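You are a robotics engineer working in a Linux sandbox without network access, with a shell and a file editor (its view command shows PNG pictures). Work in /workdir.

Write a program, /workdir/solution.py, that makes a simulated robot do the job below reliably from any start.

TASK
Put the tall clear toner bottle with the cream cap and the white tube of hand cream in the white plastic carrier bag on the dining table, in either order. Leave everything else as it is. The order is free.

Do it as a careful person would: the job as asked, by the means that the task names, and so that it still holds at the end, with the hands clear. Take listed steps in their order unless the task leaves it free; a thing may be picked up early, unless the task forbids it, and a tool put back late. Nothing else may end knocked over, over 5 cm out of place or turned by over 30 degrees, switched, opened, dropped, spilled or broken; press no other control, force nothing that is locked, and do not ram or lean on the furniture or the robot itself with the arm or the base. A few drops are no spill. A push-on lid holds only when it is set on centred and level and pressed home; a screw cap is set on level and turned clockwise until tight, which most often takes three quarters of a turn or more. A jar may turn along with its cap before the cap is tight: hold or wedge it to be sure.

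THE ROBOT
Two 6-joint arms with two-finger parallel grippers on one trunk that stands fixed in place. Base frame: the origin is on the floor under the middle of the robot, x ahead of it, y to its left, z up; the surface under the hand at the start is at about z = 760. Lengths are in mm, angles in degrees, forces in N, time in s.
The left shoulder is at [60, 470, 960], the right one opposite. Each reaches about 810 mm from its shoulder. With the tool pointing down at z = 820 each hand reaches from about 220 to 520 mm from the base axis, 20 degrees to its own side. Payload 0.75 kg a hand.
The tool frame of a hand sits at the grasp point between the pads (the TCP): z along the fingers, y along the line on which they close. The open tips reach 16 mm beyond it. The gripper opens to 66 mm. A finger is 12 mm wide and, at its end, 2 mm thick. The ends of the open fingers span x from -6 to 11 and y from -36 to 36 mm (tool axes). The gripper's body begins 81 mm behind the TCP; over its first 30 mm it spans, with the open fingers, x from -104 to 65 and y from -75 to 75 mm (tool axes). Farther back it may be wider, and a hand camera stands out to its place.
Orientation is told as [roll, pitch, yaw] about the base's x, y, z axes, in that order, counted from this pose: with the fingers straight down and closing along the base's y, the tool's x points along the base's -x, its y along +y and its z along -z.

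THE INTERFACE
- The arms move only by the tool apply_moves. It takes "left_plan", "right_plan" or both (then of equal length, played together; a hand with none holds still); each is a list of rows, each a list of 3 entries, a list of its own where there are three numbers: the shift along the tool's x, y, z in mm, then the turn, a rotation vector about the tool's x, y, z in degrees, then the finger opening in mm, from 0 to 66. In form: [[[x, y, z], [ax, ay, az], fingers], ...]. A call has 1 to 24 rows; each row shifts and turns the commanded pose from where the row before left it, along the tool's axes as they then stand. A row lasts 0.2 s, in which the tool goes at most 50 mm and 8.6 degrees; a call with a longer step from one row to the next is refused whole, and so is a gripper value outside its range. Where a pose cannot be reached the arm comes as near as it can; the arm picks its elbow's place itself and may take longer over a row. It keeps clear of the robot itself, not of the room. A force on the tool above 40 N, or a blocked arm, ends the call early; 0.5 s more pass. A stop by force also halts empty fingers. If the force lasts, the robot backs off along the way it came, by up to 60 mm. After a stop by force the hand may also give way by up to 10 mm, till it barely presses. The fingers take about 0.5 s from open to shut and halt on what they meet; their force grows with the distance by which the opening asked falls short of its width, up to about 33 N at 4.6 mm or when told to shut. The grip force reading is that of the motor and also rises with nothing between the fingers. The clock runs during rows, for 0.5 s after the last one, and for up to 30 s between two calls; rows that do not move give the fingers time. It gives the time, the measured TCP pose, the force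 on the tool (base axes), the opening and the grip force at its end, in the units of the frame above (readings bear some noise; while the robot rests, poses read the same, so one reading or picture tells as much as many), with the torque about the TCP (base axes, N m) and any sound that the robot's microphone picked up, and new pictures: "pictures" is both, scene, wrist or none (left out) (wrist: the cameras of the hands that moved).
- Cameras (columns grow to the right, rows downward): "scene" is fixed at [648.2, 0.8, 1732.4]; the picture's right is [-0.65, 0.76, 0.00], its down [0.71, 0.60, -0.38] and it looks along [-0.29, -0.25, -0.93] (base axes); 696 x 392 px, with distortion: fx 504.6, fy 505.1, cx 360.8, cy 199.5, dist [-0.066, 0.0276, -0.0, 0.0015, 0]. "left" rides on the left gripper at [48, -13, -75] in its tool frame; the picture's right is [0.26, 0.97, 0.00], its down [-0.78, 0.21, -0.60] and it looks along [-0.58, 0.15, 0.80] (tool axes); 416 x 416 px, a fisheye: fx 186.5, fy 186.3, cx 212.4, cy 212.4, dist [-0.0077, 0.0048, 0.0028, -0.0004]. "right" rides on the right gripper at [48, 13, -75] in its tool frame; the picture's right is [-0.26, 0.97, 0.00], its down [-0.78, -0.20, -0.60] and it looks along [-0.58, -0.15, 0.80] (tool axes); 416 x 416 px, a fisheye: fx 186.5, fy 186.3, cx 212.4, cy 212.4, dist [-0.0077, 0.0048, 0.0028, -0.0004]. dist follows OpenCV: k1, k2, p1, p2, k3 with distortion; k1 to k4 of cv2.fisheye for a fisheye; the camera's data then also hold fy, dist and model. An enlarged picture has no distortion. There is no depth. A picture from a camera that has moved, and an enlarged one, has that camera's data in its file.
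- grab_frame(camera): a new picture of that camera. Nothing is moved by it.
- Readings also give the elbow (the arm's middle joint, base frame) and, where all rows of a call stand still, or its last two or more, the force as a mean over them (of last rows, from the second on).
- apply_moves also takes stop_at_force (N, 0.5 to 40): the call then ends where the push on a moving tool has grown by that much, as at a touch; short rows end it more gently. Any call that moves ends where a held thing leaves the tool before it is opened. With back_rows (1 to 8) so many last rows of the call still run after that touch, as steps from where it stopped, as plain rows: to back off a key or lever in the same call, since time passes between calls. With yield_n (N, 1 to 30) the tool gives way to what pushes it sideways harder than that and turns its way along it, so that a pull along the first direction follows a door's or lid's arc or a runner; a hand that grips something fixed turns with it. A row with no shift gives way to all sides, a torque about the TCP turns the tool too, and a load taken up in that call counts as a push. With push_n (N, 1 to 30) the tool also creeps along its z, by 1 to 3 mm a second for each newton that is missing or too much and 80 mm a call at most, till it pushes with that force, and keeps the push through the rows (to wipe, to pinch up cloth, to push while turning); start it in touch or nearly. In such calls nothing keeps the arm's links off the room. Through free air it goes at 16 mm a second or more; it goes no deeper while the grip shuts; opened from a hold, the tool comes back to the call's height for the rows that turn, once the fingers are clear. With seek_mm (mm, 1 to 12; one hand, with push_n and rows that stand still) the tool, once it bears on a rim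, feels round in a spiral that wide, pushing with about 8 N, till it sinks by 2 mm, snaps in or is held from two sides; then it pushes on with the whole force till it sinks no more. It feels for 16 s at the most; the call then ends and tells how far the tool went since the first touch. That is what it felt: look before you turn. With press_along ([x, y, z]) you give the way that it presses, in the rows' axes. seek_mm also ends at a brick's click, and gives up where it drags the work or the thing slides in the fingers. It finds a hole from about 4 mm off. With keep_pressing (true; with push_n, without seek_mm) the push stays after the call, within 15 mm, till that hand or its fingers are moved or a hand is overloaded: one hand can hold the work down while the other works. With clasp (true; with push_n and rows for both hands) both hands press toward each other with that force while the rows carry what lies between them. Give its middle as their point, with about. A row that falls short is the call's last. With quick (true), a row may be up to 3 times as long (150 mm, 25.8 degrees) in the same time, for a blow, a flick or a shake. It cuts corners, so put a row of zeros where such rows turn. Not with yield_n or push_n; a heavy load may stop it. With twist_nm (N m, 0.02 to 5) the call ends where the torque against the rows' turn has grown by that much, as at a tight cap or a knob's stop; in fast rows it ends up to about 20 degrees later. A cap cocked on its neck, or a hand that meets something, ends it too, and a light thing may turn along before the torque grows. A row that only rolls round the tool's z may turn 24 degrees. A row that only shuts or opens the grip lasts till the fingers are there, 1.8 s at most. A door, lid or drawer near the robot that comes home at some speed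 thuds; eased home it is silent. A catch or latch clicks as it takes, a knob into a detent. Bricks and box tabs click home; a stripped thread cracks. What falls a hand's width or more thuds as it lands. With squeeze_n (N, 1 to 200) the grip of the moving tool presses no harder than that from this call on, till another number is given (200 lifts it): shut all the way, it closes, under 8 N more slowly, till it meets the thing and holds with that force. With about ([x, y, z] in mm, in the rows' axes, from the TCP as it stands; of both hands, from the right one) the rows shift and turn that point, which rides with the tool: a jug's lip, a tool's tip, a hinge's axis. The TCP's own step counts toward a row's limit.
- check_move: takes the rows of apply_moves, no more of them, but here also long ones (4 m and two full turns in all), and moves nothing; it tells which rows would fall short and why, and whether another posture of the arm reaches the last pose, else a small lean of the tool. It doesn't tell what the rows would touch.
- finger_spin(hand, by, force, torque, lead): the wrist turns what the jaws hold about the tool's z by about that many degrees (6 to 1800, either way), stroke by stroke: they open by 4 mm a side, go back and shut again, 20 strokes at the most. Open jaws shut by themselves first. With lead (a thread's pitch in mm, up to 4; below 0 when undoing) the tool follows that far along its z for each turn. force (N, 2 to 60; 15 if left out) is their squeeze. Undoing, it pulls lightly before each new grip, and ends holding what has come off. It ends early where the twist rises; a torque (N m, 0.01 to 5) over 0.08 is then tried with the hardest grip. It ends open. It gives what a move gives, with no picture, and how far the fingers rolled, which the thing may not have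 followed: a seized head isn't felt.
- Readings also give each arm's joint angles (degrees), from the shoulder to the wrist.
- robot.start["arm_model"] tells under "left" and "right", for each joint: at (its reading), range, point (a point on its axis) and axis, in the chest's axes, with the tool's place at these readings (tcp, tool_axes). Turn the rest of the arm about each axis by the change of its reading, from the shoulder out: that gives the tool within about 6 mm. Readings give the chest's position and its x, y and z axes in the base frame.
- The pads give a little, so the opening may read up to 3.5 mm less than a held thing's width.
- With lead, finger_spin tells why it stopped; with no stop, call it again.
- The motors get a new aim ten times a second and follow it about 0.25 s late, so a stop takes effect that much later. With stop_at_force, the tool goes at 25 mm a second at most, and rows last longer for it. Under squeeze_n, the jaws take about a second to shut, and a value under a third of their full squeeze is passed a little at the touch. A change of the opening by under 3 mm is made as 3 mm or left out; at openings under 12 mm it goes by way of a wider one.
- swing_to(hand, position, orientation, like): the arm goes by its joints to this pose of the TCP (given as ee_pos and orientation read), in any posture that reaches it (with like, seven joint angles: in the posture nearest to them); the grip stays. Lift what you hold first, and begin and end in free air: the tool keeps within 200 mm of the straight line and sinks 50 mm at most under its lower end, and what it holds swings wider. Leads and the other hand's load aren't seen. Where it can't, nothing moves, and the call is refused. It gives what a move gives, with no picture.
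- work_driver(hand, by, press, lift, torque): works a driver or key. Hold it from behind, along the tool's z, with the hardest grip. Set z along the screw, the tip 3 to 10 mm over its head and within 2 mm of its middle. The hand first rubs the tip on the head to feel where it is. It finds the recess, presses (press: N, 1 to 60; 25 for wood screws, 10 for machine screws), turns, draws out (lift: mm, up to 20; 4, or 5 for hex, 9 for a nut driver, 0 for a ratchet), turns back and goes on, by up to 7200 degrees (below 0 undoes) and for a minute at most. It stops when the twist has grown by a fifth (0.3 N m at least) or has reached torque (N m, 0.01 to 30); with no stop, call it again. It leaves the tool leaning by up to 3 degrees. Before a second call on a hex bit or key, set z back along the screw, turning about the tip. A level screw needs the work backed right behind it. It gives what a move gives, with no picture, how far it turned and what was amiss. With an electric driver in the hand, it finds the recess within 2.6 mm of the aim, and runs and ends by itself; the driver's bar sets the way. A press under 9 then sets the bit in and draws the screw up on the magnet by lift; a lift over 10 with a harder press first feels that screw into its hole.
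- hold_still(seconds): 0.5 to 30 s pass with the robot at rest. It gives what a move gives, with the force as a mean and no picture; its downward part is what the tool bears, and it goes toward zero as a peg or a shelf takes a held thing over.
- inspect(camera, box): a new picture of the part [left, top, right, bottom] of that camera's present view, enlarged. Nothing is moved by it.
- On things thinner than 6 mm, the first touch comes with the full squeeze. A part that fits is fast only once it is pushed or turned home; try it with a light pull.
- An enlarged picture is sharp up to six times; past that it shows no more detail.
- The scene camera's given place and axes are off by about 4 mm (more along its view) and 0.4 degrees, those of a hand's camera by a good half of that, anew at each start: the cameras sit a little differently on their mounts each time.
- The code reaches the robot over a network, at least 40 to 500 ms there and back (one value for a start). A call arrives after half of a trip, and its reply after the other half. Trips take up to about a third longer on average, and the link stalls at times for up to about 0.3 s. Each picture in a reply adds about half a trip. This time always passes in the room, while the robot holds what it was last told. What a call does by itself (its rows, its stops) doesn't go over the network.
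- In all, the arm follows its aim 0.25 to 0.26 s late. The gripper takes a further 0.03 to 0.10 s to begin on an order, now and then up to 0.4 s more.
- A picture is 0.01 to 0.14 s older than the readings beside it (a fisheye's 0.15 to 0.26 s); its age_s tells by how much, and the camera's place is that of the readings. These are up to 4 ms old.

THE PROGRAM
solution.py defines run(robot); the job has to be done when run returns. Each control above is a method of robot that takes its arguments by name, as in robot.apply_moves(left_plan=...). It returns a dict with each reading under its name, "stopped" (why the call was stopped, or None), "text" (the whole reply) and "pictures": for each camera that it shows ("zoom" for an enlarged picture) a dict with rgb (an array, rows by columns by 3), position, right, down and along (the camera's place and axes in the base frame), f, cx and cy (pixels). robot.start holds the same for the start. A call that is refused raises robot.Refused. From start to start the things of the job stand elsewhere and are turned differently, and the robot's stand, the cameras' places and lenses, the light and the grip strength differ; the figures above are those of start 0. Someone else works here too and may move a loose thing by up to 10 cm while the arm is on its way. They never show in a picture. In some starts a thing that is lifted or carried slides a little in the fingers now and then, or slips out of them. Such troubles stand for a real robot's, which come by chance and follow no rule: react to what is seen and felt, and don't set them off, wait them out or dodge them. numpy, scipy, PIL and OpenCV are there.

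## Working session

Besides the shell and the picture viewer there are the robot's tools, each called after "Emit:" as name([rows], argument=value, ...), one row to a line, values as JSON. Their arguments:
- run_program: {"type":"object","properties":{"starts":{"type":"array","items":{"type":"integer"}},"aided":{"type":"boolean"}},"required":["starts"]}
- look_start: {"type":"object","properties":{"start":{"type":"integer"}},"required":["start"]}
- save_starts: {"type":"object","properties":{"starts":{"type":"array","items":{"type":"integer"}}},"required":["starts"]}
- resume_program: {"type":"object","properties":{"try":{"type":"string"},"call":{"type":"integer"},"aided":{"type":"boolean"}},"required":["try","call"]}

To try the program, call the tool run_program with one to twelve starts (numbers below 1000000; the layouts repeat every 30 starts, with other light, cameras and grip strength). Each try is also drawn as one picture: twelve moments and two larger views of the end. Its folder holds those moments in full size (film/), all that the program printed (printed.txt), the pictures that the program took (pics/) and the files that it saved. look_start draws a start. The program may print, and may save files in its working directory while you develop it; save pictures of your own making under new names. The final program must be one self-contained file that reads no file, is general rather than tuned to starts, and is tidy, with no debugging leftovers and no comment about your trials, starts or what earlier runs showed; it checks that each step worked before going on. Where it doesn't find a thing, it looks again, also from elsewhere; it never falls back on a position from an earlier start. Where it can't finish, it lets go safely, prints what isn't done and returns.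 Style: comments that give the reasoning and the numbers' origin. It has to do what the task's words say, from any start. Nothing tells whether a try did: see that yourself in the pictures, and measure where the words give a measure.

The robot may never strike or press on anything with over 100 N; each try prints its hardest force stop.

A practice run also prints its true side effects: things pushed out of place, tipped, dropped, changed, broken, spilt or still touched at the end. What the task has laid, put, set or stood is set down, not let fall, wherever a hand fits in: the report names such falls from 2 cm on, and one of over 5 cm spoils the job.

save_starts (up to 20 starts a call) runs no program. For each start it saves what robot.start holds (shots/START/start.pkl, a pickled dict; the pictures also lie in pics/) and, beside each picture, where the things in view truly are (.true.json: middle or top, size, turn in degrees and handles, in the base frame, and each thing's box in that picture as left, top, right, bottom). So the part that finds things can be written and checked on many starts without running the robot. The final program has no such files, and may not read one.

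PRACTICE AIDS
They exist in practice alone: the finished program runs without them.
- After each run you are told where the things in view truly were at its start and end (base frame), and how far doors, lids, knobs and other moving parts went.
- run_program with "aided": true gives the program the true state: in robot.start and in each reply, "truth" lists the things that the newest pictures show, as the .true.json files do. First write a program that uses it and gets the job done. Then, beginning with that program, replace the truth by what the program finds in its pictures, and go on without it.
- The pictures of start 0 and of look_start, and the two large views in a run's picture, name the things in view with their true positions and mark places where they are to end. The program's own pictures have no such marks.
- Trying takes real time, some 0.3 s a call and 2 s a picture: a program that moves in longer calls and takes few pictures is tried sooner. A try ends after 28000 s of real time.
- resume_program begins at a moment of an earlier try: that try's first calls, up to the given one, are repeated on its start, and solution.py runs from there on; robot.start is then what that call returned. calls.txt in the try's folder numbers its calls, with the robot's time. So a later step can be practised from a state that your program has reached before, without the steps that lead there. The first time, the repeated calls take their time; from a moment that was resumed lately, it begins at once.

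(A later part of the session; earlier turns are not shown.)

```bash
cd /workdir && cat dev/mk.sh && wc -l dev/p*.py dev/x_log.py && cat dev/p1_geometry.py dev/p2_shapes.py dev/p3_see.py
```

```text
#!/bin/bash
cd /workdir/dev; cat p[1-7]_*.py $1 > ../solution.py; python3 -m py_compile ../solution.py
   79 dev/p1_geometry.py
  102 dev/p2_shapes.py
  161 dev/p3_see.py
  171 dev/p4_arm.py
  143 dev/p5_plan.py
   28 dev/p6_bag.py
  235 dev/p7_job.py
   62 dev/x_log.py
  981 total
"""Put the toner bottle and the tube of hand cream into the carrier bag.

The bag lies slumped on the table, and its mouth is shorter than either thing.  Each thing is
therefore gripped from the side, slid foot first under the rim and laid flat on the bag's floor.
Only the right hand reaches the bag; what it cannot grip is first moved along the table.

Lengths are in mm and angles in degrees; a pose is a 4 x 4 matrix in the base frame.
"""
from itertools import product

import cv2
import numpy as np
from scipy.ndimage import distance_transform_edt
from scipy.optimize import least_squares
from scipy.spatial import cKDTree
from scipy.spatial.transform import Rotation

TABLE_Z = 760.0
X, Y, Z = np.eye(3)


# ---------------------------------------------------------------------------------- poses

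def shift(*offset):
    pose = np.eye(4)
    pose[:3, 3] = np.hstack(offset)
    return pose


def turn(axis, degrees):
    pose = np.eye(4)
    pose[:3, :3] = cv2.Rodrigues(unit(axis) * np.radians(degrees))[0]
    return pose


def unit(vector):
    return np.asarray(vector, float) / np.linalg.norm(vector)


def inverse(pose):
    return np.linalg.inv(pose)


def carry(pose, points):
    return np.asarray(points) @ pose[:3, :3].T + pose[:3, 3]


def heading(vector):
    return np.degrees(np.arctan2(vector[1], vector[0]))


def wrap(degrees):
    return (degrees + 180) % 360 - 180


def turn_between(a, b):
    """Rotation vector in degrees that takes pose a to pose b, in the axes of a."""
    return Rotation.from_matrix(a[:3, :3].T @ b[:3, :3]).as_rotvec(degrees=True)


def distance(a, b):
    return np.linalg.norm(a[:3, 3] - b[:3, 3])


def blend(a, b, share):
    """The pose that share of the way from a to b, on a straight line and turning evenly."""
    pose = a.copy()
    pose[:3, :3] = a[:3, :3] @ cv2.Rodrigues(np.radians(turn_between(a, b)) * share)[0]
    pose[:3, 3] += share * (b[:3, 3] - a[:3, 3])
    return pose


def frame(origin, z_axis, x_hint):
    """The pose with this z axis whose x axis comes nearest to x_hint."""
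    z_axis = unit(z_axis)
    y_axis = unit(np.cross(z_axis, x_hint))
    pose = shift(origin)
    pose[:3, :3] = np.column_stack([np.cross(y_axis, z_axis), y_axis, z_axis])
    return pose


# --------------------------------------------------------------------------------- shapes

class Shape:
    """A thing as oval sections (height, half width along x, along y) over its foot's middle."""

    def __init__(self, name, sections, grips, squeeze, cap_from=None):
        self.name, self.grips, self.squeeze = name, grips, squeeze
        self.sections = np.array(sections, float)
        self.length = self.sections[-1, 0]
        self.middle = Z * self.length / 2
        self.is_round = np.allclose(self.sections[:, 1], self.sections[:, 2])
        heights = np.union1d(self.sections[:, 0], np.arange(0, self.length, 8))
        self.parts = [(self.rings(heights, 36), 1.0)]
        if cap_from:
            # An opaque cap shows its own outline even in front of the clear body.
            self.parts.append((self.rings(np.linspace(cap_from, self.length, 4), 36), 0.3))

    def half_widths(self, heights):
        return [np.interp(heights, self.sections[:, 0], self.sections[:, i]) for i in (1, 2)]

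    def rings(self, heights, count):
        """Points of the surface: one ring of count points for each height."""
        heights = np.asarray(heights, float)
        a, b = self.half_widths(heights)
        angles = np.linspace(0, 2 * np.pi, count, endpoint=False)
        return np.dstack([np.outer(a, np.cos(angles)), np.outer(b, np.sin(angles)),
                          np.outer(heights, np.ones(count))])

    def skin(self):
        return self.rings(np.linspace(0, self.length, 9), 8).reshape(-1, 3)

    def gaps(self, points):
        """How far points, given in the thing's own axes, are outside it."""
        along = np.clip(points[:, 2], 0, self.length)
        beside = np.hypot(points[:, 0], points[:, 1]) - self.half_widths(along)[0]
        beyond = np.abs(points[:, 2] - along)
        return np.where(beyond > 0, np.hypot(np.maximum(beside, 0), beyond), beside)

    def contour(self, picture, pose, count):
        lines = [outline(picture, rings, pose, int(count * share)) for rings, share in self.parts]
        return [np.concatenate(column) for column in zip(*lines)]

    def standing(self):
        """The ways it can stand at the origin, close enough for one of them to match."""
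        return [turn(Z, yaw) for yaw in ([0] if self.is_round else range(0, 180, 15))]

    def lying(self):
        """The ways it can lie with its middle over the origin; a tube rests on its crimp."""
        foot = self.sections[1, 2]
        drop = 0 if self.is_round else foot / self.length
        pose = frame([-self.length / 2, 0, foot], X - drop * Z, Y)
        return [turn(Z, yaw) @ pose for yaw in range(0, 360, 8)]


class Outline:
    """A slumped thing as its widest loop: radius and height for every 10 degrees round it."""

    is_round = False

    def __init__(self, name, top, radii, heights):
        self.name, self.top, self.radii = name, top, radii
        angles = np.radians(np.arange(0, 360, 5))
        radii, heights = (np.interp(angles, angles[::2], values, period=2 * np.pi)
                          for values in (radii, heights))
        self.loop = np.column_stack([radii * np.cos(angles), radii * np.sin(angles), heights])
        self.middle = Z * heights.mean()

    def gaps(self, points):
        radii = np.interp(heading(points.T), range(0, 360, 10), self.radii, period=360)
        return np.maximum(np.hypot(points[:, 0], points[:, 1]) - radii, points[:, 2] - self.top)

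    def contour(self, picture, pose, count):
        line = picture.project(carry(pose, self.loop)) @ [1, 1j]
        return self.loop, -np.exp(2j * np.angle(np.roll(line, -1) - np.roll(line, 1)))

    def standing(self):
        return [turn(Z, yaw) for yaw in range(0, 360, 6)]


BOTTLE = Shape("toner bottle",
               [(0, 22, 22), (3, 24, 24), (146, 24, 24), (160, 18.5, 18.5), (174, 11.5, 11.5),
                (179, 14, 14), (201, 14, 14)],
               grips=[(75, 100), (60, 105), (45, 122), (30, 138)], squeeze=30, cap_from=179)
TUBE = Shape("hand cream tube",
             [(0, 19, 19), (20, 19.5, 19.5), (24, 20, 20), (45, 21, 19), (65, 23.5, 16),
              (90, 26.5, 11), (115, 29.5, 5.5), (132, 31, 1), (140, 31, 1)],
             grips=[(70, 58), (60, 58), (45, 62), (30, 75)], squeeze=15)
BAG = Outline("carrier bag", 95,
              [175, 172, 169, 177, 187, 186, 172, 161, 155, 151, 151, 154, 160, 169, 172, 165, 177, 174,
               171, 185, 179, 177, 175, 165, 155, 137, 132, 131, 137, 144, 153, 152, 159, 168, 168, 174],
              [83, 79, 79, 81, 78, 65, 54, 49, 45, 42, 42, 45, 52, 64, 76, 81, 70, 50,
               46, 57, 60, 56, 56, 59, 65, 74, 74, 72, 68, 64, 60, 72, 79, 83, 86, 85])


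def is_standing(pose):
    return pose[2, 2] > 0.7


def middle(shape, pose):
    return carry(pose, shape.middle)


# ------------------------------------------------------------------------------- pictures

class Picture:
    """A picture with its camera's model and the directions of its edges."""

    def __init__(self, data, grain=1.0, correction=np.eye(4)):
        self.data, self.rgb = data, data["rgb"]
        self.eye = carry(correction, data["position"])
        self.axes = np.array([data["right"], data["down"], data["along"]]) @ correction[:3, :3].T
        self.size = np.array(self.rgb.shape[1::-1])
        # Logarithms make an edge in the shade count as much as one in the light.
        red, green, blue = np.log(blur(self.rgb.astype(np.float32), grain) + 8).transpose(2, 0, 1)
        self.light, self.redness = (red + green + blue) / 3, red - green
        layers = np.dstack([self.light, 1.5 * self.redness, 1.5 * (green - blue)])
        dy, dx = np.gradient(layers, axis=(0, 1))
        power = (dx**2 + dy**2).sum(2)
        # Doubled angles, so that dark-to-light and light-to-dark agree.  The length goes to 1
        # for all edges well over the grain, so the clear bottle's faint ones count in full.
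        self.edges = ((dx + 1j * dy)**2).sum(2) / (power + 6 * np.median(power) + 1e-6)
        self.blurred = {}

    def project(self, points):
        x, y, z = np.moveaxis((np.asarray(points) - self.eye) @ self.axes.T, -1, 0)
        data = self.data
        k = data.get("dist", np.zeros(5))
        if data.get("model") == "fisheye":
            radius = np.hypot(x, y) + 1e-9
            angle = np.arctan2(radius, z)
            scale = angle * np.polyval([*k[::-1], 1], angle**2) / radius
            x, y = x * scale, y * scale
        else:
            x, y = x / z, y / z
            r2 = x * x + y * y
            scale = 1 + r2 * (k[0] + r2 * (k[1] + r2 * k[4]))
            x, y = (x * scale + 2 * k[2] * x * y + k[3] * (r2 + 2 * x * x),
                    y * scale + 2 * k[3] * x * y + k[2] * (r2 + 2 * y * y))
        return np.stack([data["f"] * x + data["cx"], data.get("fy", data["f"]) * y + data["cy"]], -1)

    def pixels_per_mm(self, point):
        return self.data["f"] / np.linalg.norm(point - self.eye)

    def sample(self, image, pixels):
        """The image's values at these pixels; zero outside it."""
        index = np.rint(pixels).astype(int)
        inside = np.all((index >= 0) & (index < self.size), -1)
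        index[~inside] = 0
        return image[index[..., 1], index[..., 0]] * inside

    def edges_within(self, pixels):
        key = round(pixels * 2) / 2
        if key not in self.blurred:
            self.blurred[key] = blur(self.edges.real, key) + 1j * blur(self.edges.imag, key)
        return self.blurred[key]


def blur(image, sigma):
    return cv2.GaussianBlur(np.ascontiguousarray(image), (0, 0), max(sigma, 0.1))


def outline(picture, rings, pose, count):
    """Points of the rings that lie on their outline in the picture, and its doubled normals."""
    pixels = picture.project(carry(pose, rings))
    low, span = pixels.min((0, 1)), np.ptp(pixels, axis=(0, 1))
    pixels = ((pixels - low) * 240 / span.max() + 2).astype(np.float32)
    canvas = np.zeros((245, 245), np.uint8)
    for i in range(len(pixels) - 1):
        hull = cv2.convexHull(pixels[i:i + 2].reshape(-1, 2))
        cv2.fillConvexPoly(canvas, np.rint(hull).astype(np.int32), 1)
    line = max(cv2.findContours(canvas, cv2.RETR_EXTERNAL, cv2.CHAIN_APPROX_NONE)[0], key=len)[:, 0]
    picks = np.linspace(0, len(line), count, endpoint=False).astype(int)
    tangents = (line[(picks + 5) % len(line)] - line[picks - 5]) @ [1, 1j]
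    nearest = cKDTree(pixels.reshape(-1, 2)).query(line[picks])[1]
    return rings.reshape(-1, 3)[nearest], -np.exp(2j * np.angle(tangents))


def agreement(picture, contour, poses, slack):
    """For each pose, how well the picture's edges run along the contour: from -1 to 1."""
    points, normals = contour
    placed = points @ poses[:, :3, :3].transpose(0, 2, 1) + poses[:, None, :3, 3]
    edges = picture.sample(picture.edges_within(slack), picture.project(placed))
    return (edges * normals.conj()).real.mean(1)


def fit(picture, shape, guess, spread, pivot=None, draws=20000):
    """The best (agreement, pose) near a guess that is off by about spread: 3 shifts, 3 turns."""
    random = np.random.default_rng(0)
    spread = np.array(spread, float)
    pivot = middle(shape, guess) if pivot is None else pivot
    scale = picture.pixels_per_mm(middle(shape, guess))

    def nudged(steps):
        moves = np.tile(np.eye(4), (len(steps), 1, 1))
        moves[:, :3, :3] = Rotation.from_rotvec(steps[:, 3:], degrees=True).as_matrix()
        moves[:, :3, 3] = steps[:, :3] + pivot - moves[:, :3, :3] @ pivot
        return moves @ guess

    def rate(steps, contour, slack):
        # The small penalty only settles what the picture leaves open.
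        penalty = 0.004 * ((steps / np.maximum(spread, 1e-6))**2).sum(1)
        return agreement(picture, contour, nudged(steps), slack * scale) - penalty

    steps = random.normal(size=(draws, 6)) * spread
    steps = steps[np.argsort(-rate(steps, shape.contour(picture, guess, 50), 2.5))[:200]]
    stride = np.minimum(spread, [3, 3, 3, 2, 2, 3])
    results = []
    # The six best that differ are each homed in on, with ever less slack (mm) on the edges.
    while len(steps) and len(results) < 6:
        step = steps[:1]
        steps = steps[np.abs(steps - step).max(1) > 8]
        for size, slack in ((1.5, 2), (1, 1.5), (1, 1), (0.6, 1), (0.4, 0.6), (0.25, 0.6)):
            contour = shape.contour(picture, nudged(step)[0], 100)
            for _ in range(2):
                tries = step + random.normal(size=(200, 6)) * stride * size
                step = tries[np.argsort(-rate(tries, contour, slack))[:10]].mean(0, keepdims=True)
        results.append((rate(step, contour, slack)[0], nudged(step)[0]))
    return max(results, key=lambda result: result[0])


class Table:
    """A map of the bare table top within the arms' reach, from one picture."""

    CELL = 5.0

    def __init__(self, picture):
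        x, y = np.meshgrid(np.arange(150, 850, self.CELL), np.arange(-750, 750, self.CELL))
        self.cells = np.dstack([x, y, np.full_like(x, TABLE_Z)])
        # The cloth's red is about 1.4 times its green; greys stay under 1.1 in any cast.
        bare = picture.sample(picture.redness, picture.project(self.cells)) > 0.16
        self.bare = blur(bare.astype(np.float32), 1.5) > 0.5

    def covered(self, least, most):
        """The cells whose nearest bare table is between least and most mm away."""
        away = distance_transform_edt(~self.bare) * self.CELL
        return self.cells[(away >= least) & (away <= most)]

    def free(self, mm):
        """The cells that have nothing but bare table within so many mm."""
        return self.cells[distance_transform_edt(np.pad(self.bare, 1))[1:-1, 1:-1] * self.CELL >= mm]


def candidates(picture, shape, postures, spots, slack, count):
    """The likeliest poses of a thing in one of these postures at one of these spots."""
    found = []
    # Within a tile of 120 mm the thing is seen from much the same side.
    tiles = np.unique(spots[:, :2] // 120, axis=0, return_inverse=True)[1].ravel()
    for tile in np.unique(tiles):
        here = spots[tiles == tile]
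        pixels = slack * picture.pixels_per_mm(here[0])
        for posture in postures:
            poses = np.tile(posture, (len(here), 1, 1))
            poses[:, :3, 3] += here
            contour = shape.contour(picture, shift(here.mean(0)) @ posture, 40)
            scores = agreement(picture, contour, poses, pixels)
            found.append((scores.max(), poses[scores.argmax()]))
    best = []
    for _, pose in sorted(found, key=lambda entry: -entry[0]):
        if len(best) < count and all(distance(pose, other) > 30 for other in best):
            best.append(pose)
    return best
```

```bash
cd /workdir && cat dev/p4_arm.py dev/p5_plan.py dev/p6_bag.py
```

```text
# ----------------------------------------------------------------------------------- arms

# Link lengths and joint ranges as robot.start["arm_model"] gives them with all joints at zero.
UPPER_ARM, FOREARM, WRIST_TO_TCP = np.array([59.5, 0, 300]), 300.0, 199.8
JOINT_LOW = np.array([-175, -104, 2, -175, -105, -175])
JOINT_HIGH = np.array([175, 70, 178, 175, 126, 175])
# The wrist reaches 606 mm from the shoulder; plans leave the rest for making up sag.
WRIST_REACH = 585.0
FINGERS_DOWN = turn(Y, 180)
FULL_OPENING = 66.0


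class Interrupted(Exception):
    """A step did not work out; the situation has to be looked at afresh."""


def linkage(q):
    """The tool's pose from the shoulder for these joint angles."""
    elbow = turn(Z, q[0]) @ turn(Y, q[1]) @ shift(UPPER_ARM) @ turn(Y, q[2])
    wrist = elbow @ shift(0, 0, FOREARM) @ turn(Z, q[3]) @ turn(Y, q[4])
    return wrist @ turn(Z, q[5]) @ shift(0, 0, WRIST_TO_TCP)


class Arm:
    """One arm: its kinematics, and moves that make up for its misread and soft joints.

    Poses are those of the scene camera's world; "read" ones are as the robot itself counts.
    """

    def __init__(self, robot, side):
        self.robot, self.side, self.reply = robot, side, robot.start
        model = robot.start["arm_model"][side]
        self.read_shoulder = np.add(model["point"][1], robot.start["chest position"])
        # The left arm counts its three rolling joints the other way round.
        roll = np.sign(model["axis"][0][2])
        self.signs = np.array([roll, 1, 1, roll, 1, roll])
        self.shoulder, self.offsets, self.sightings = self.read_shoulder, np.zeros(6), []
        self.opening = FULL_OPENING
        # Rows continue from the commanded pose, which no reading gives, so it is tracked here.
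        self.aim = self.read_pose

    @property
    def read_pose(self):
        pose = shift(self.reply[self.side + "_ee_pos"])
        angles = self.reply[self.side + "_orientation"]
        pose[:3, :3] = Rotation.from_euler("xyz", angles, degrees=True).as_matrix()
        return pose @ FINGERS_DOWN

    @property
    def joints(self):
        return np.delete(self.reply[self.side + "_joint angles"], 2) * self.signs + self.offsets

    @property
    def pose(self):
        return self.forward(self.joints)

    @property
    def width(self):
        return self.reply[self.side + "_gripper_width"]

    def forward(self, q):
        return shift(self.shoulder) @ linkage(q)

    def solve(self, pose, reach=WRIST_REACH):
        """Joint angles for a tool pose with the forearm rolled the least, or None."""
        wrist = pose[:3, 3] - WRIST_TO_TCP * pose[:3, 2] - self.shoulder
        span, upper = np.linalg.norm(wrist), np.linalg.norm(UPPER_ARM)
        # Nearer than 150 mm the hand would fold against the arm's own foot.
        if span > reach or np.hypot(wrist[0], wrist[1]) < 150:
            return None
        slope = np.degrees(np.arccos(wrist[2] / span))
        at_shoulder = np.degrees(np.arccos((upper**2 + span**2 - FOREARM**2) / (2 * upper * span)))
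        at_wrist = np.degrees(np.arccos((FOREARM**2 + span**2 - upper**2) / (2 * FOREARM * span)))
        lean = slope - at_shoulder - heading(UPPER_ARM[[2, 0]])
        hand = (turn(Z, heading(wrist)) @ turn(Y, slope + at_wrist))[:3, :3].T @ pose[:3, :3]
        roll = (heading(hand[:, 2]) + 90) % 180 - 90
        hand = turn(Z, -roll)[:3, :3] @ hand
        pitch = heading(hand[[2, 0], 2])
        q = np.array([heading(wrist), lean, slope + at_wrist - lean, roll, pitch,
                      heading(hand[1, [1, 0]])])
        # 6 degrees from each joint's end leave room for corrections.
        return q if np.all((q > JOINT_LOW + 6) & (q < JOINT_HIGH - 6)) else None

    def facing(self, point, tilt):
        """The tool at point, tilted from straight down away from the shoulder."""
        away = heading(point - self.shoulder)
        return shift(point) @ turn(Z, away) @ turn(Y, -tilt) @ FINGERS_DOWN

    def as_read(self, pose):
        """What the readings are when the tool is at this pose."""
        q = self.solve(pose, reach=605)
        q = self.joints if q is None else q
        return shift(self.read_shoulder) @ linkage(q - self.offsets) @ inverse(self.forward(q)) @ pose

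    def look(self, tool_pose):
        """A picture from the hand's camera, placed as if the tool were at this pose."""
        data = self.robot.grab_frame(camera=self.side)["pictures"][self.side]
        return Picture(data, correction=tool_pose @ inverse(self.read_pose))

    def calibrate(self, shape, seen, known):
        """Learn the joints' offsets from where the hand saw a thing and where it is known to be.

        A few degrees of forearm roll put a level hand up to 50 mm aside.  A shift of the
        shoulder takes up the scene camera's own error of 4 mm and 0.4 degrees.
        """
        self.sightings.append((self.joints - self.offsets, shape, inverse(self.pose) @ seen, known))
        # Pointing down in mid-reach, the tips read true to some millimetres.
        down = self.solve(self.facing(self.shoulder + [450, 0, -100], 0))

        def misfit(guess):
            offsets, moved = guess[:6], guess[6:]
            terms = [offsets / [2, 0.7, 0.7, 4, 1.5, 1.5], moved / [7, 7, 2],
                     (linkage(down + offsets) - linkage(down))[:3, 3] / 4]
            for q, thing, in_tool, place in self.sightings:
                pose = shift(self.read_shoulder + moved) @ linkage(q + offsets) @ in_tool
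                error = in_tool[:3, :3] @ pose[:3, :3].T @ (middle(thing, pose) - middle(thing, place))
                # A picture gives bearings far better than distances and turns.
                terms += [error / [3, 3, 10],
                          turn_between(place, pose) / [3, 3, np.inf if thing.is_round else 4]]
            return np.concatenate(terms)

        best = least_squares(misfit, np.zeros(9), loss="soft_l1", f_scale=2).x
        self.offsets, self.shoulder = best[:6], self.read_shoulder + best[6:]

    def send(self, rows, **options):
        self.reply = self.robot.apply_moves(**{self.side + "_plan": rows}, **options)
        if self.reply["stopped"]:
            self.aim = self.read_pose
            raise Interrupted(f"the {self.side} arm stopped: {self.reply['stopped']}")

    def command(self, aims, step):
        """Command the tool through these read poses, at most step mm and step / 4 degrees a row."""
        rows = []
        for goal in aims:
            start = self.aim
            angle = np.linalg.norm(turn_between(start, goal))
            count = int(max(distance(start, goal) / step, angle / min(step / 4, 8))) + 1
            for i in range(1, count + 1):
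                pose = blend(start, goal, i / count)
                rows.append([(inverse(self.aim) @ pose)[:3, 3].tolist(),
                             turn_between(self.aim, pose).tolist(), self.opening])
                self.aim = pose
        for first in range(0, len(rows), 24):
            self.send(rows[first:first + 24])

    def follow(self, way, step):
        """Go through these sets of joint angles."""
        self.command([shift(self.read_shoulder) @ linkage(q - self.offsets) for q in way], step)

    def reach(self, pose, step=15, tolerance=3.0, tries=4):
        """Go straight to a pose, then aim beyond it by what the soft joints fall short."""
        goal = self.as_read(pose)
        for _ in range(tries):
            now = self.read_pose
            if distance(now, goal) < tolerance and np.linalg.norm(turn_between(now, goal)) < 3:
                break
            aim = self.aim.copy()
            aim[:3, :3] = goal[:3, :3] @ now[:3, :3].T @ aim[:3, :3]
            aim[:3, 3] += goal[:3, 3] - now[:3, 3]
            # Sag and friction account for up to 40 mm; more would only press on something.
            aim = blend(goal, aim, min(1.0, 40 / max(distance(goal, aim), 1e-6)))
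            while (np.linalg.norm(carry(aim, -WRIST_TO_TCP * Z) - self.read_shoulder) > 602
                   and distance(goal, aim) > 1):
                aim = blend(goal, aim, 0.7)
            self.command([aim], step)

    def set_fingers(self, opening, **options):
        self.opening = opening
        self.send([[[0, 0, 0], [0, 0, 0], opening]] * 3, **options)


# ------------------------------------------------------------------------------- planning

def box_points(x_range, y_range, z_range, spacing=25):
    axes = [np.linspace(a, b, int((b - a) / spacing) + 2) for a, b in (x_range, y_range, z_range)]
    return np.stack(np.meshgrid(*axes), -1).reshape(-1, 3)


# The open hand in tool axes: tips, finger frames, camera, body and wrist.
HAND = np.vstack([box_points((-6, 11), (-36, 36), (-5, 16)),
                  box_points((-12, 18), (-55, 55), (-40, -25)),
                  box_points((-20, 25), (-75, 75), (-70, -55)),
                  box_points((35, 62), (-26, 26), (-81, -63)),
                  box_points((-45, 65), (-75, 75), (-130, -81)),
                  box_points((-104, -45), (-35, 35), (-160, -81)),
                  box_points((-40, 40), (-40, 40), (-240, -150), 40)])
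# The robot's own base plate ends at x = 180 and lies 127 mm under the shoulders.
PLATE_EDGE, PLATE_Z = 180.0, 833.0
BACK_OFF = 90.0


def clearance(points, places):
    """Least distance of the points from the base plate and from the things at their places."""
    gaps = [shape.gaps(carry(inverse(pose), points)).min() for shape, pose in places.items()]
    return min(gaps + [np.maximum(points[:, 0] - PLATE_EDGE, points[:, 2] - PLATE_Z).min()])


def backed(pose, by):
    return pose @ shift(0, 0, -by)


def raised(pose, by):
    return shift(0, 0, by) @ pose


def posture_cost(arm, poses):
    """How awkward these poses in a row are for the arm; infinite where it can't follow them."""
    joints = [arm.solve(pose) for pose in poses]
    if any(q is None for q in joints):
        return np.inf
    joints = np.array(joints)
    roll, pitch = np.abs(joints[:, 3]), np.abs(joints[:, 4])
    # With the wrist almost straight, any turn out of the arm's plane spins the forearm.
    if np.any((pitch < 20) & (roll > 10)) or np.abs(np.diff(joints, axis=0)).max() > 60:
        return np.inf
    return roll.max() / 60


def handling_cost(arm, tool, others):
    """The cost of coming to a tool pose along the fingers and leaving it upward, or back."""
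    way = [backed(tool, BACK_OFF), backed(tool, BACK_OFF / 2), tool, raised(tool, 40)]
    cost = posture_cost(arm, way)
    if cost == np.inf:
        return cost
    gap = min(clearance(carry(stage, HAND), others) for stage in way)
    return cost + max(0, 35 - gap) / 12 if gap > 8 else np.inf


def best_grip(arm, shape, pose, others, least_angle=0):
    """The cost and the tool's pose in the thing's axes for the best clear grip on it."""
    best = np.inf, None
    for angle, height in shape.grips:
        spot = carry(pose, [0, 0, height])
        if angle < least_angle:
            break
        if is_standing(pose):
            base, spins = frame(spot, Z, spot - arm.shoulder), range(-120, 121, 15)
        else:
            base, spins = frame(spot, pose[:3, 2], -Z), range(-40, 41, 10)
        for spin in spins:
            tool = base @ turn(Z, spin) @ turn(Y, -angle) @ FINGERS_DOWN @ shift(0, 0, 3)
            # On a lying thing the tips have to stay over the table.
            short = max(0, TABLE_Z + 3 - carry(tool, HAND)[:, 2].min())
            if short > 12:
                continue
            tool = raised(tool, short)
            cost = handling_cost(arm, tool, others) + (shape.grips[0][0] - angle) / 45
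            cost += 0 if is_standing(pose) else abs(spin) / 30
            if cost < best[0]:
                best = cost, inverse(pose) @ tool
    return best


def tool_for(held, foot, axis, fingers):
    """The tool pose that puts a held thing's foot and axis so, the fingers as near as can be."""
    return frame(foot, axis, fingers) @ inverse(frame(held[:3, 3], held[:3, 2], Z))


def best_stand(arm, held, spot, others):
    """The cost and the tool pose for standing a held thing on a spot."""
    tools = [tool_for(held, spot, Z, carry(turn(Z, spin), spot - arm.shoulder))
             for spin in range(-60, 61, 15)]
    return min(((handling_cost(arm, tool, others), tool) for tool in tools), key=first)


def first(entry):
    return entry[0]


def route(arm, goal, load, places, floor=TABLE_Z - 25):
    """Joint angles on a way to goal that keeps the hand and its load (in tool axes) clear."""
    def lifted(pose, by):
        # Higher up the arm reaches less far, so the pose is drawn toward the shoulder.
        inward = unit((arm.shoulder - pose[:3, 3]) * [1, 1, 0])
        for pull in range(0, 120, 15):
            q = arm.solve(shift(pull * inward) @ raised(pose, by), reach=600)
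            if q is not None:
                return q
        return None

    points = np.vstack([HAND, *load])
    start, end = arm.pose, arm.solve(goal, reach=600)
    best_score, best = -np.inf, None
    for rise_start, rise_end in sorted(product((0, 60, 120, 180, 240), repeat=2), key=sum):
        effort = (rise_start + rise_end) / 100
        stops = [arm.joints] + [lifted(pose, rise) for pose, rise in
                                ((start, rise_start), (goal, rise_end)) if rise] + [end]
        if best_score >= -effort or any(q is None for q in stops):
            continue
        # Moving the joints evenly keeps every pose on the way within reach.
        way = np.vstack([np.linspace(a, b, int(np.abs(b - a).max() / 4) + 2)[1:]
                         for a, b in zip(stops, stops[1:])])
        worst = 0
        for pose in map(arm.forward, way):
            placed = carry(pose, points)
            gap = min(clearance(placed, places), placed[:, 2].min() - floor)
            # The ends of the way may be tight; elsewhere 50 mm cover the arm's sag.
            worst = min(worst, gap - min(50, distance(pose, start) / 3, distance(pose, goal) / 3))
        if worst - effort > best_score:
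            best_score, best = worst - effort, way
    if best is None:
        raise Interrupted(f"the {arm.side} arm has no way to its next pose")
    return best


def viewpoint(arm, point):
    """A pose with the fingers pointing at a spot on the table from 300 mm or more."""
    for away, tilt in product((300, 360, 420, 500), (10, 20, 30, 40, 50)):
        pose = backed(arm.facing(point, tilt), away)
        if pose[2, 3] > TABLE_Z + BOTTLE.length + 65 and arm.solve(pose) is not None:
            return pose
    raise Interrupted(f"the {arm.side} arm has nowhere to look from")


# -------------------------------------------------------------------------------- the bag

# A lane: a point in the mouth and the heading in which the foot is slid in.
LANES = {BOTTLE: ((-42, 0), 100), TUBE: ((-80, 0), 100)}
# Stations on a lane: how far along it the foot is, how high, and the thing's slant.
STATIONS = {BOTTLE: [(15, 150, 40), (25, 44, 40), (70, 38, 30), (108, 34, 22), (130, 31, 14), (130, 27, 1)],
            TUBE: [(15, 140, 35), (25, 40, 35), (55, 32, 25), (80, 28, 15), (85, 23, 4)]}


def laying_poses(arm, shape, held, bag):
    """Tool poses that slide a thing, held at that pose in tool axes, into the bag."""
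    point, way = LANES[shape]
    lane = bag @ shift(point, 0) @ turn(Z, way)
    ahead, side = lane[:3, 0], lane[:3, 1] * np.sign(lane[:3, 1] @ (lane[:3, 3] - arm.shoulder))
    # The hand stays as upright as its reach allows, so that the fingers keep off the rim.
    for lean in np.radians(range(0, 46, 3)):
        poses = [tool_for(held, carry(lane, [along, 0, height]),
                          Z * np.sin(np.radians(slant)) - ahead * np.cos(np.radians(slant)),
                          side * np.sin(lean) - Z * np.cos(lean))
                 for along, height, slant in STATIONS[shape]]
        # A thing that sits deep in the fingers would have their tips go into the table.
        tips = np.array([[0, -25, 16], [0, 25, 16]])
        poses = [raised(pose, max(0, TABLE_Z - carry(pose, tips)[:, 2].min())) for pose in poses]
        if posture_cost(arm, poses) < np.inf:
            return poses
    raise Interrupted(f"the {shape.name} can't be laid in the bag as it is held")
```

```bash
cd /workdir && cat dev/p7_job.py dev/x_log.py tmp/lib.py
```

```text
# -------------------------------------------------------------------------------- the job

SURE, LIKELY = 0.55, 0.28


class Job:
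    """What is known about the table, and the steps that change it."""

    def __init__(self, robot):
        self.robot = robot
        self.left, self.right = Arm(robot, "left"), Arm(robot, "right")
        self.scene = self.table = None
        self.places = {}
        self.to_do = [BOTTLE, TUBE]
        # The arm at work, and the thing in its fingers with that thing's pose in tool axes.
        self.arm = self.load = self.held = None

    def others(self, shape):
        return {other: pose for other, pose in self.places.items() if other is not shape}

    # ----- looking

    def enlarged(self, shape, pose, margin):
        """A close view of a thing from the scene camera, with margin mm round it."""
        pixels = self.scene.project(carry(pose, shape.skin()))
        margin *= self.scene.pixels_per_mm(pose[:3, 3])
        low = np.clip(pixels.min(0) - margin, 0, self.scene.size - 20)
        high = np.clip(pixels.max(0) + margin, low + 20, self.scene.size)
        reply = self.robot.inspect(camera="scene", box=[int(v) for v in (*low, *high)])
        return Picture(reply["pictures"]["zoom"], grain=1.5)

    def find_bag(self):
        guesses = candidates(self.scene, BAG, BAG.standing(), self.table.covered(70, 200), 4, 3)
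        if BAG in self.places:
            guesses.append(self.places[BAG])
        score, pose = max((fit(self.scene, BAG, guess, [12, 12, 0, 0, 0, 4], draws=3000)
                           for guess in guesses), key=first)
        if score < 0.35:
            raise Interrupted("the bag is not to be seen")
        self.places[BAG] = pose

    def find(self, shape, picture, postures):
        """Where on the table a thing is, or None."""
        spots = Table(picture).covered(0, 90)
        for guess in candidates(picture, shape, postures, spots, 2.5 if is_standing(postures[0]) else 4, 6):
            if clearance(middle(shape, guess)[None], self.others(shape)) < 0:
                continue
            close = self.enlarged(shape, guess, 35) if picture is self.scene else picture
            spin = 0 if shape.is_round and is_standing(guess) else 10
            score, pose = fit(close, shape, guess, [6, 6, 0, 0, 0, spin], draws=3000)
            if score > SURE:
                return pose
        return None

    def survey(self):
        """Get the arms out of the way, and find the bag and all that is not yet in it."""
        for arm in (self.left, self.right):
            self.park(arm)
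        self.scene = Picture(self.robot.grab_frame(camera="scene")["pictures"]["scene"], grain=0.7)
        self.table = Table(self.scene)
        self.find_bag()
        self.places = {BAG: self.places[BAG]}
        for postures in (Shape.standing, Shape.lying):
            for shape in self.to_do:
                if shape not in self.places:
                    pose = self.find(shape, self.scene, postures(shape))
                    if pose is not None:
                        self.places[shape] = pose

    def sight(self, arm, shape, pose, error):
        """Where the hand's camera sees a thing that should be within about error mm of pose."""
        spin = 0 if shape.is_round and is_standing(pose) else 4
        score, seen = fit(arm.look(arm.pose), shape, pose, [error, error, error / 3, 2.5, 2.5, spin])
        if score < LIKELY:
            raise Interrupted(f"the {arm.side} hand does not see the {shape.name} where it was")
        return seen

    def take_bearings(self, arm, shape):
        """Calibrate an arm from above, where its errors can't yet knock anything over."""
        known = self.places[shape]
        self.travel(arm, viewpoint(arm, middle(shape, known)))
        arm.calibrate(shape, self.sight(arm, shape, known, 20), known)

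    def confirm_place(self, shape):
        """Make sure by the scene camera, unless the arm hides it, that a thing has not moved."""
        known = self.places[shape]
        spin = 0 if shape.is_round and is_standing(known) else 20
        score, pose = fit(self.enlarged(shape, known, 110), shape, known, [45, 45, 0, 0, 0, spin])
        if score > SURE and distance(pose, known) > 10:
            raise Interrupted(f"the {shape.name} has been moved")

    def check_grip(self):
        """Measure how the thing sits in the fingers now."""
        arm, shape = self.arm, self.load
        picture = arm.look(np.eye(4))
        guesses = [shift(0, 0, -deeper) @ self.held @ shift(0, 0, -slid)
                   for slid, deeper in ((0, 0), (25, 10), (55, 25), (80, 30))]
        spread = [10, 1.5, 8, 1 if shape.is_round else 8, 8, 1.5]
        score, held = max((fit(picture, shape, guess, spread, pivot=np.zeros(3), draws=6000)
                           for guess in guesses), key=first)
        if arm.width < 5:
            self.load = None
            raise Interrupted(f"the {shape.name} is not in the fingers")
        if score > 0.2:
            self.held = held

    # ----- moving

    def travel(self, arm, goal, **options):
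        load = [carry(self.held, self.load.skin())] if self.load and arm is self.arm else []
        arm.follow(route(arm, goal, load, self.places, **options), 30 if load else 42)

    def park(self, arm):
        """Beside its own shoulder an arm hides nothing from the scene camera."""
        goal = arm.facing(arm.shoulder + [240, 90 * np.sign(arm.shoulder[1]), 140], 0)
        if distance(arm.pose, goal) > 60:
            self.travel(arm, goal, floor=TABLE_Z + BOTTLE.length)

    def pick(self, arm, shape, grip):
        if not arm.sightings:
            self.take_bearings(arm, BAG if arm is self.right else shape)
        known = pose = self.places[shape]
        arm.set_fingers(FULL_OPENING)
        self.travel(arm, backed(pose @ grip, BACK_OFF))
        self.arm = arm
        self.confirm_place(shape)
        seen = self.sight(arm, shape, pose, 14)
        in_tool = inverse(arm.pose) @ seen
        arm.calibrate(shape, seen, known)
        seen = arm.pose @ in_tool
        for back in (BACK_OFF - 20, 45, 0):
            spot = grip[:3, 3]
            pose = shift(carry(seen, spot) - carry(known, spot)) @ known
            if distance(pose, known) > 30:
                raise Interrupted(f"the {shape.name} has been moved")
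            arm.reach(backed(pose @ grip, back))
            if back:
                seen = self.sight(arm, shape, pose, 6)
        self.load, self.held = shape, inverse(arm.pose) @ pose
        del self.places[shape]
        arm.set_fingers(0, squeeze_n=shape.squeeze)
        arm.reach(raised(pose @ grip, 40), tolerance=15, tries=2)
        self.check_grip()

    def free_spot(self, arm, shape, held, near):
        """A spot where this arm can stand a thing and the right hand can take it to the bag."""
        others = self.others(shape)
        spots = self.table.free(70)
        best = np.inf, None
        for spot in spots[np.all(spots[:, :2] % 40 == 0, axis=1)]:
            cost, tool = best_stand(arm, held, spot, others)
            cost += np.linalg.norm(spot - near) / 300
            if cost < best[0] and clearance(carry(tool @ held, shape.skin()), others) > 60:
                cost += best_grip(self.right, shape, tool @ held, others, least_angle=60)[0]
                best = min(best, (cost, spot), key=first)
        if best[1] is None:
            raise Interrupted(f"there is no room to stand the {shape.name}")
        return best[1]

    def stand(self, spot):
        arm, shape = self.arm, self.load
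        self.travel(arm, raised(best_stand(arm, self.held, spot, self.places)[1], 45))
        self.check_grip()
        tool = best_stand(arm, self.held, spot, self.places)[1]
        arm.reach(raised(tool, 12), step=10)
        arm.reach(raised(tool, -3), step=5, tries=1)
        self.places[shape] = arm.pose @ self.held
        self.let_go(FULL_OPENING)

    def let_go(self, opening):
        arm = self.arm
        arm.set_fingers(opening)
        self.load = None
        start = arm.pose
        for by in (50, 110):
            arm.reach(backed(start, by), tolerance=10, tries=2)
        self.arm = None

    def lay_in_bag(self):
        arm, shape = self.arm, self.load
        self.travel(arm, laying_poses(arm, shape, self.held, self.places[BAG])[0])
        self.check_grip()
        for pose in laying_poses(arm, shape, self.held, self.places[BAG]):
            arm.reach(pose, tolerance=5, tries=3)
        laid = arm.pose @ self.held
        self.let_go(min(arm.width + 14, FULL_OPENING))
        score, seen = fit(arm.look(arm.pose), shape, laid, [10, 10, 4, 3, 3, 8])
        self.to_do.remove(shape)

    # ----- deciding

    def step(self):
        """Take one thing to the bag, or else to where the right hand can get it."""
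        shapes = [shape for shape in self.to_do if shape in self.places]
        if not shapes:
            raise Interrupted("nothing is to be seen")
        direct = [(*best_grip(self.right, shape, self.places[shape], self.others(shape), 60), shape)
                  for shape in shapes]
        cost, grip, shape = min(direct, key=lambda entry: entry[0] + 0.7 * (entry[2] is BOTTLE))
        if cost < np.inf:
            self.pick(self.right, shape, grip)
            self.lay_in_bag()
            return
        relays = [(*best_grip(arm, shape, self.places[shape], self.others(shape)), arm, shape)
                  for arm in (self.left, self.right) for shape in shapes]
        cost, grip, arm, shape = min(relays, key=first)
        if cost == np.inf:
            raise Interrupted("no hand has a clear grip")
        spot = self.free_spot(arm, shape, inverse(grip), self.places[shape][:3, 3])
        self.pick(arm, shape, grip)
        self.stand(spot)

    def recover(self):
        if self.load:
            arm = self.arm
            self.stand(self.free_spot(arm, self.load, self.held, arm.pose[:3, 3]))
        elif self.arm:
            self.let_go(FULL_OPENING)


def run(robot):
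    job = Job(robot)
    for _ in range(8):
        try:
            job.recover()
            job.survey()
            if not job.to_do:
                print("Both things are in the bag.")
                return
            job.step()
        except Interrupted as reason:
            print(f"Looking again, because {reason}.")
    print("Not in the bag:", ", ".join(shape.name for shape in job.to_do))


# ===== development harness (not part of the final program) =====
import pickle, sys, time, traceback
np.set_printoptions(precision=1, suppress=True, linewidth=200)
LOG = {'fits': [], 'calls': []}; STATE = {'T': {}, 't': 0}
def tpose(sh):
    T = STATE['T']
    if sh is BAG: return shift(T['plastic carrier bag']['centre'][:2], 760) if 'plastic carrier bag' in T else None
    if sh.name not in T: return None
    t = T[sh.name]
    if sh is BOTTLE and 'toner bottle cap' in T:
        a = unit(np.array(T['toner bottle cap']['centre']) - t['centre']); return frame(np.array(t['centre']) - 99 * a, a, X if abs(a[0]) < .9 else Y)
    return shift(np.array(t['centre']) - sh.length / 2 * Z) @ turn(Z, t['yaw'])
def brief():
    T = STATE['T']
    return ' '.join(f"{n[:3]}{np.array(T[n]['centre']).astype(int)}" + (f"t{T[n]['tilt']}" if 'tilt' in T[n] else '') for n in ('toner bottle', 'hand cream tube', 'plastic carrier bag') if n in T)
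class Spy:
    def __init__(s, robot): s.r = robot; s.start = robot.start; s.Refused = robot.Refused; s.n = 0
    def __getattr__(s, name):
        def call(**kw):
            r = getattr(s.r, name)(**kw); s.n += 1
            STATE['T'].update({t['name']: t for t in r.get('truth', [])}); STATE['t'] = r.get('t', STATE['t'])
            who = [f.name for f in traceback.extract_stack()[:-1] if f.name in dir(Job)]
            if name == 'apply_moves':
                h = 'left' if 'left_plan' in kw else 'right'; a = getattr(STATE['job'], h); old = a.reply; a.reply = r
                print(f"#{s.n} t{r['t']:.0f} {'/'.join(who[1:] or who)} {h[0]} rows{len(kw[h + '_plan'])} w{a.width} tcp{a.pose[:3, 3].round()} aim-read{(a.aim - a.read_pose)[:3, 3].round()} F{np.round(r[h + '_wrist_force'])} {brief()} {r['stopped'] or ''}")
                if 'sound' in r['text'].lower(): print('   SOUND', [l for l in r['text'].splitlines() if 'sound' in l.lower()])
                LOG['calls'].append((s.n, who, h, a.joints - a.offsets, a.pose, a.width, dict(STATE['T']))); a.reply = old
            return r
        return call
_fit = fit
def fit(picture, shape, guess, spread, **kw):
    score, pose = _fit(picture, shape, guess, spread, **kw)
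    who = [f.name for f in traceback.extract_stack()[:-1] if f.name in dir(Job)]; job = STATE['job']
    P = tpose(shape); msg = ''
    if who[-1] == 'check_grip':
        a = pose[:3, 2]; s0 = -pose[:3, 3] @ a
        msg = f"s {s0:.0f} off {pose[:3, 3] + s0 * a} ang {np.degrees(np.arctan2(-a[2], -a[0])):.0f}"
        if P is not None: msg += f" err {middle(shape, pose) - carry(inverse(job.arm.pose), middle(shape, P))}"
    elif P is not None: msg = f"err {middle(shape, pose) - middle(shape, P)} turn {np.degrees(Rotation.from_matrix(pose[:3, :3] @ guess[:3, :3].T).as_rotvec())}"
    print(f"     fit {'/'.join(who[1:])} {shape.name[:6]} {score:.2f} moved {middle(shape, pose) - middle(shape, guess)} {msg}")
    d = dict(picture.data); d['position'] = picture.eye; d['right'], d['down'], d['along'] = picture.axes
    LOG['fits'].append((who, shape.name, d, guess, spread, kw, score, pose, dict(STATE['T']), job.arm and job.arm.pose, job.arm and job.arm.width))
    return score, pose
_cal = Arm.calibrate
def cal(self, *a): _cal(self, *a); print('     calibrated', self.side, self.offsets, self.shoulder - self.read_shoulder)
Arm.calibrate = cal
_init = Job.__init__
def init(self, robot): STATE['job'] = self; _init(self, robot)
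Job.__init__ = init
_pick = Job.pick
def pick(self, arm, shape, grip):
    tool = self.places[shape] @ grip
    print('PICK', arm.side, shape.name, self.places[shape][:3, 3], 'angle %.0f' % np.degrees(np.arccos(-grip[2, 2])), 'h %.0f' % grip[2, 3], 'across %.0f' % np.degrees(np.arccos(abs(grip[0, 1]))), 'q', arm.solve(tool), 'cost %.2f' % handling_cost(arm, tool, self.others(shape)))
    _pick(self, arm, shape, grip)
Job.pick = pick
_run = run
def run(robot):
    try: _run(Spy(robot))
    finally: pickle.dump(LOG, open('log.pkl', 'wb'))

import pickle, sys, time, json, glob, os
src=''.join(open('/workdir/dev/'+f).read() for f in sorted(os.listdir('/workdir/dev')) if f[0]=='p' and f.endswith('.py'))
exec(compile(src,'parts','exec'))
np.set_printoptions(precision=1, suppress=True, linewidth=170)
def tpose(T, sh):
    t = T[sh.name]
    if sh is BOTTLE and 'toner bottle cap' in T:
        a = unit(np.array(T['toner bottle cap']['centre']) - t['centre']); return frame(np.array(t['centre']) - 99 * a, a, X if abs(a[0]) < .9 else Y)
    return shift(np.array(t['centre']) - sh.length / 2 * Z) @ turn(Z, t['yaw'])
def draw(pic, items, text='', gain=1.3):
    im=np.clip(pic.rgb[...,::-1]*gain,0,255).astype(np.uint8).copy()
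    for sh,pose,col in items:
        pts=pic.project(carry(pose,sh.contour(pic,pose,100)[0]))
        for u in pts: cv2.circle(im,(int(round(u[0])),int(round(u[1]))),1,col,-1)
    for i,t in enumerate(text.split('\n')): cv2.putText(im,t,(3,14+15*i),0,0.45,(0,255,255),1)
    return im
def sheet(ims,cols,out='/workdir/tmp/a.png',scale=1):
    h=max(i.shape[0] for i in ims); w=max(i.shape[1] for i in ims)
    M=np.zeros(((len(ims)+cols-1)//cols*h,cols*w,3),np.uint8)
    for k,i in enumerate(ims): M[k//cols*h:k//cols*h+i.shape[0],k%cols*w:k%cols*w+i.shape[1]]=i
    if scale!=1: M=cv2.resize(M,None,fx=scale,fy=scale,interpolation=cv2.INTER_AREA)
    cv2.imwrite(out,M)
```

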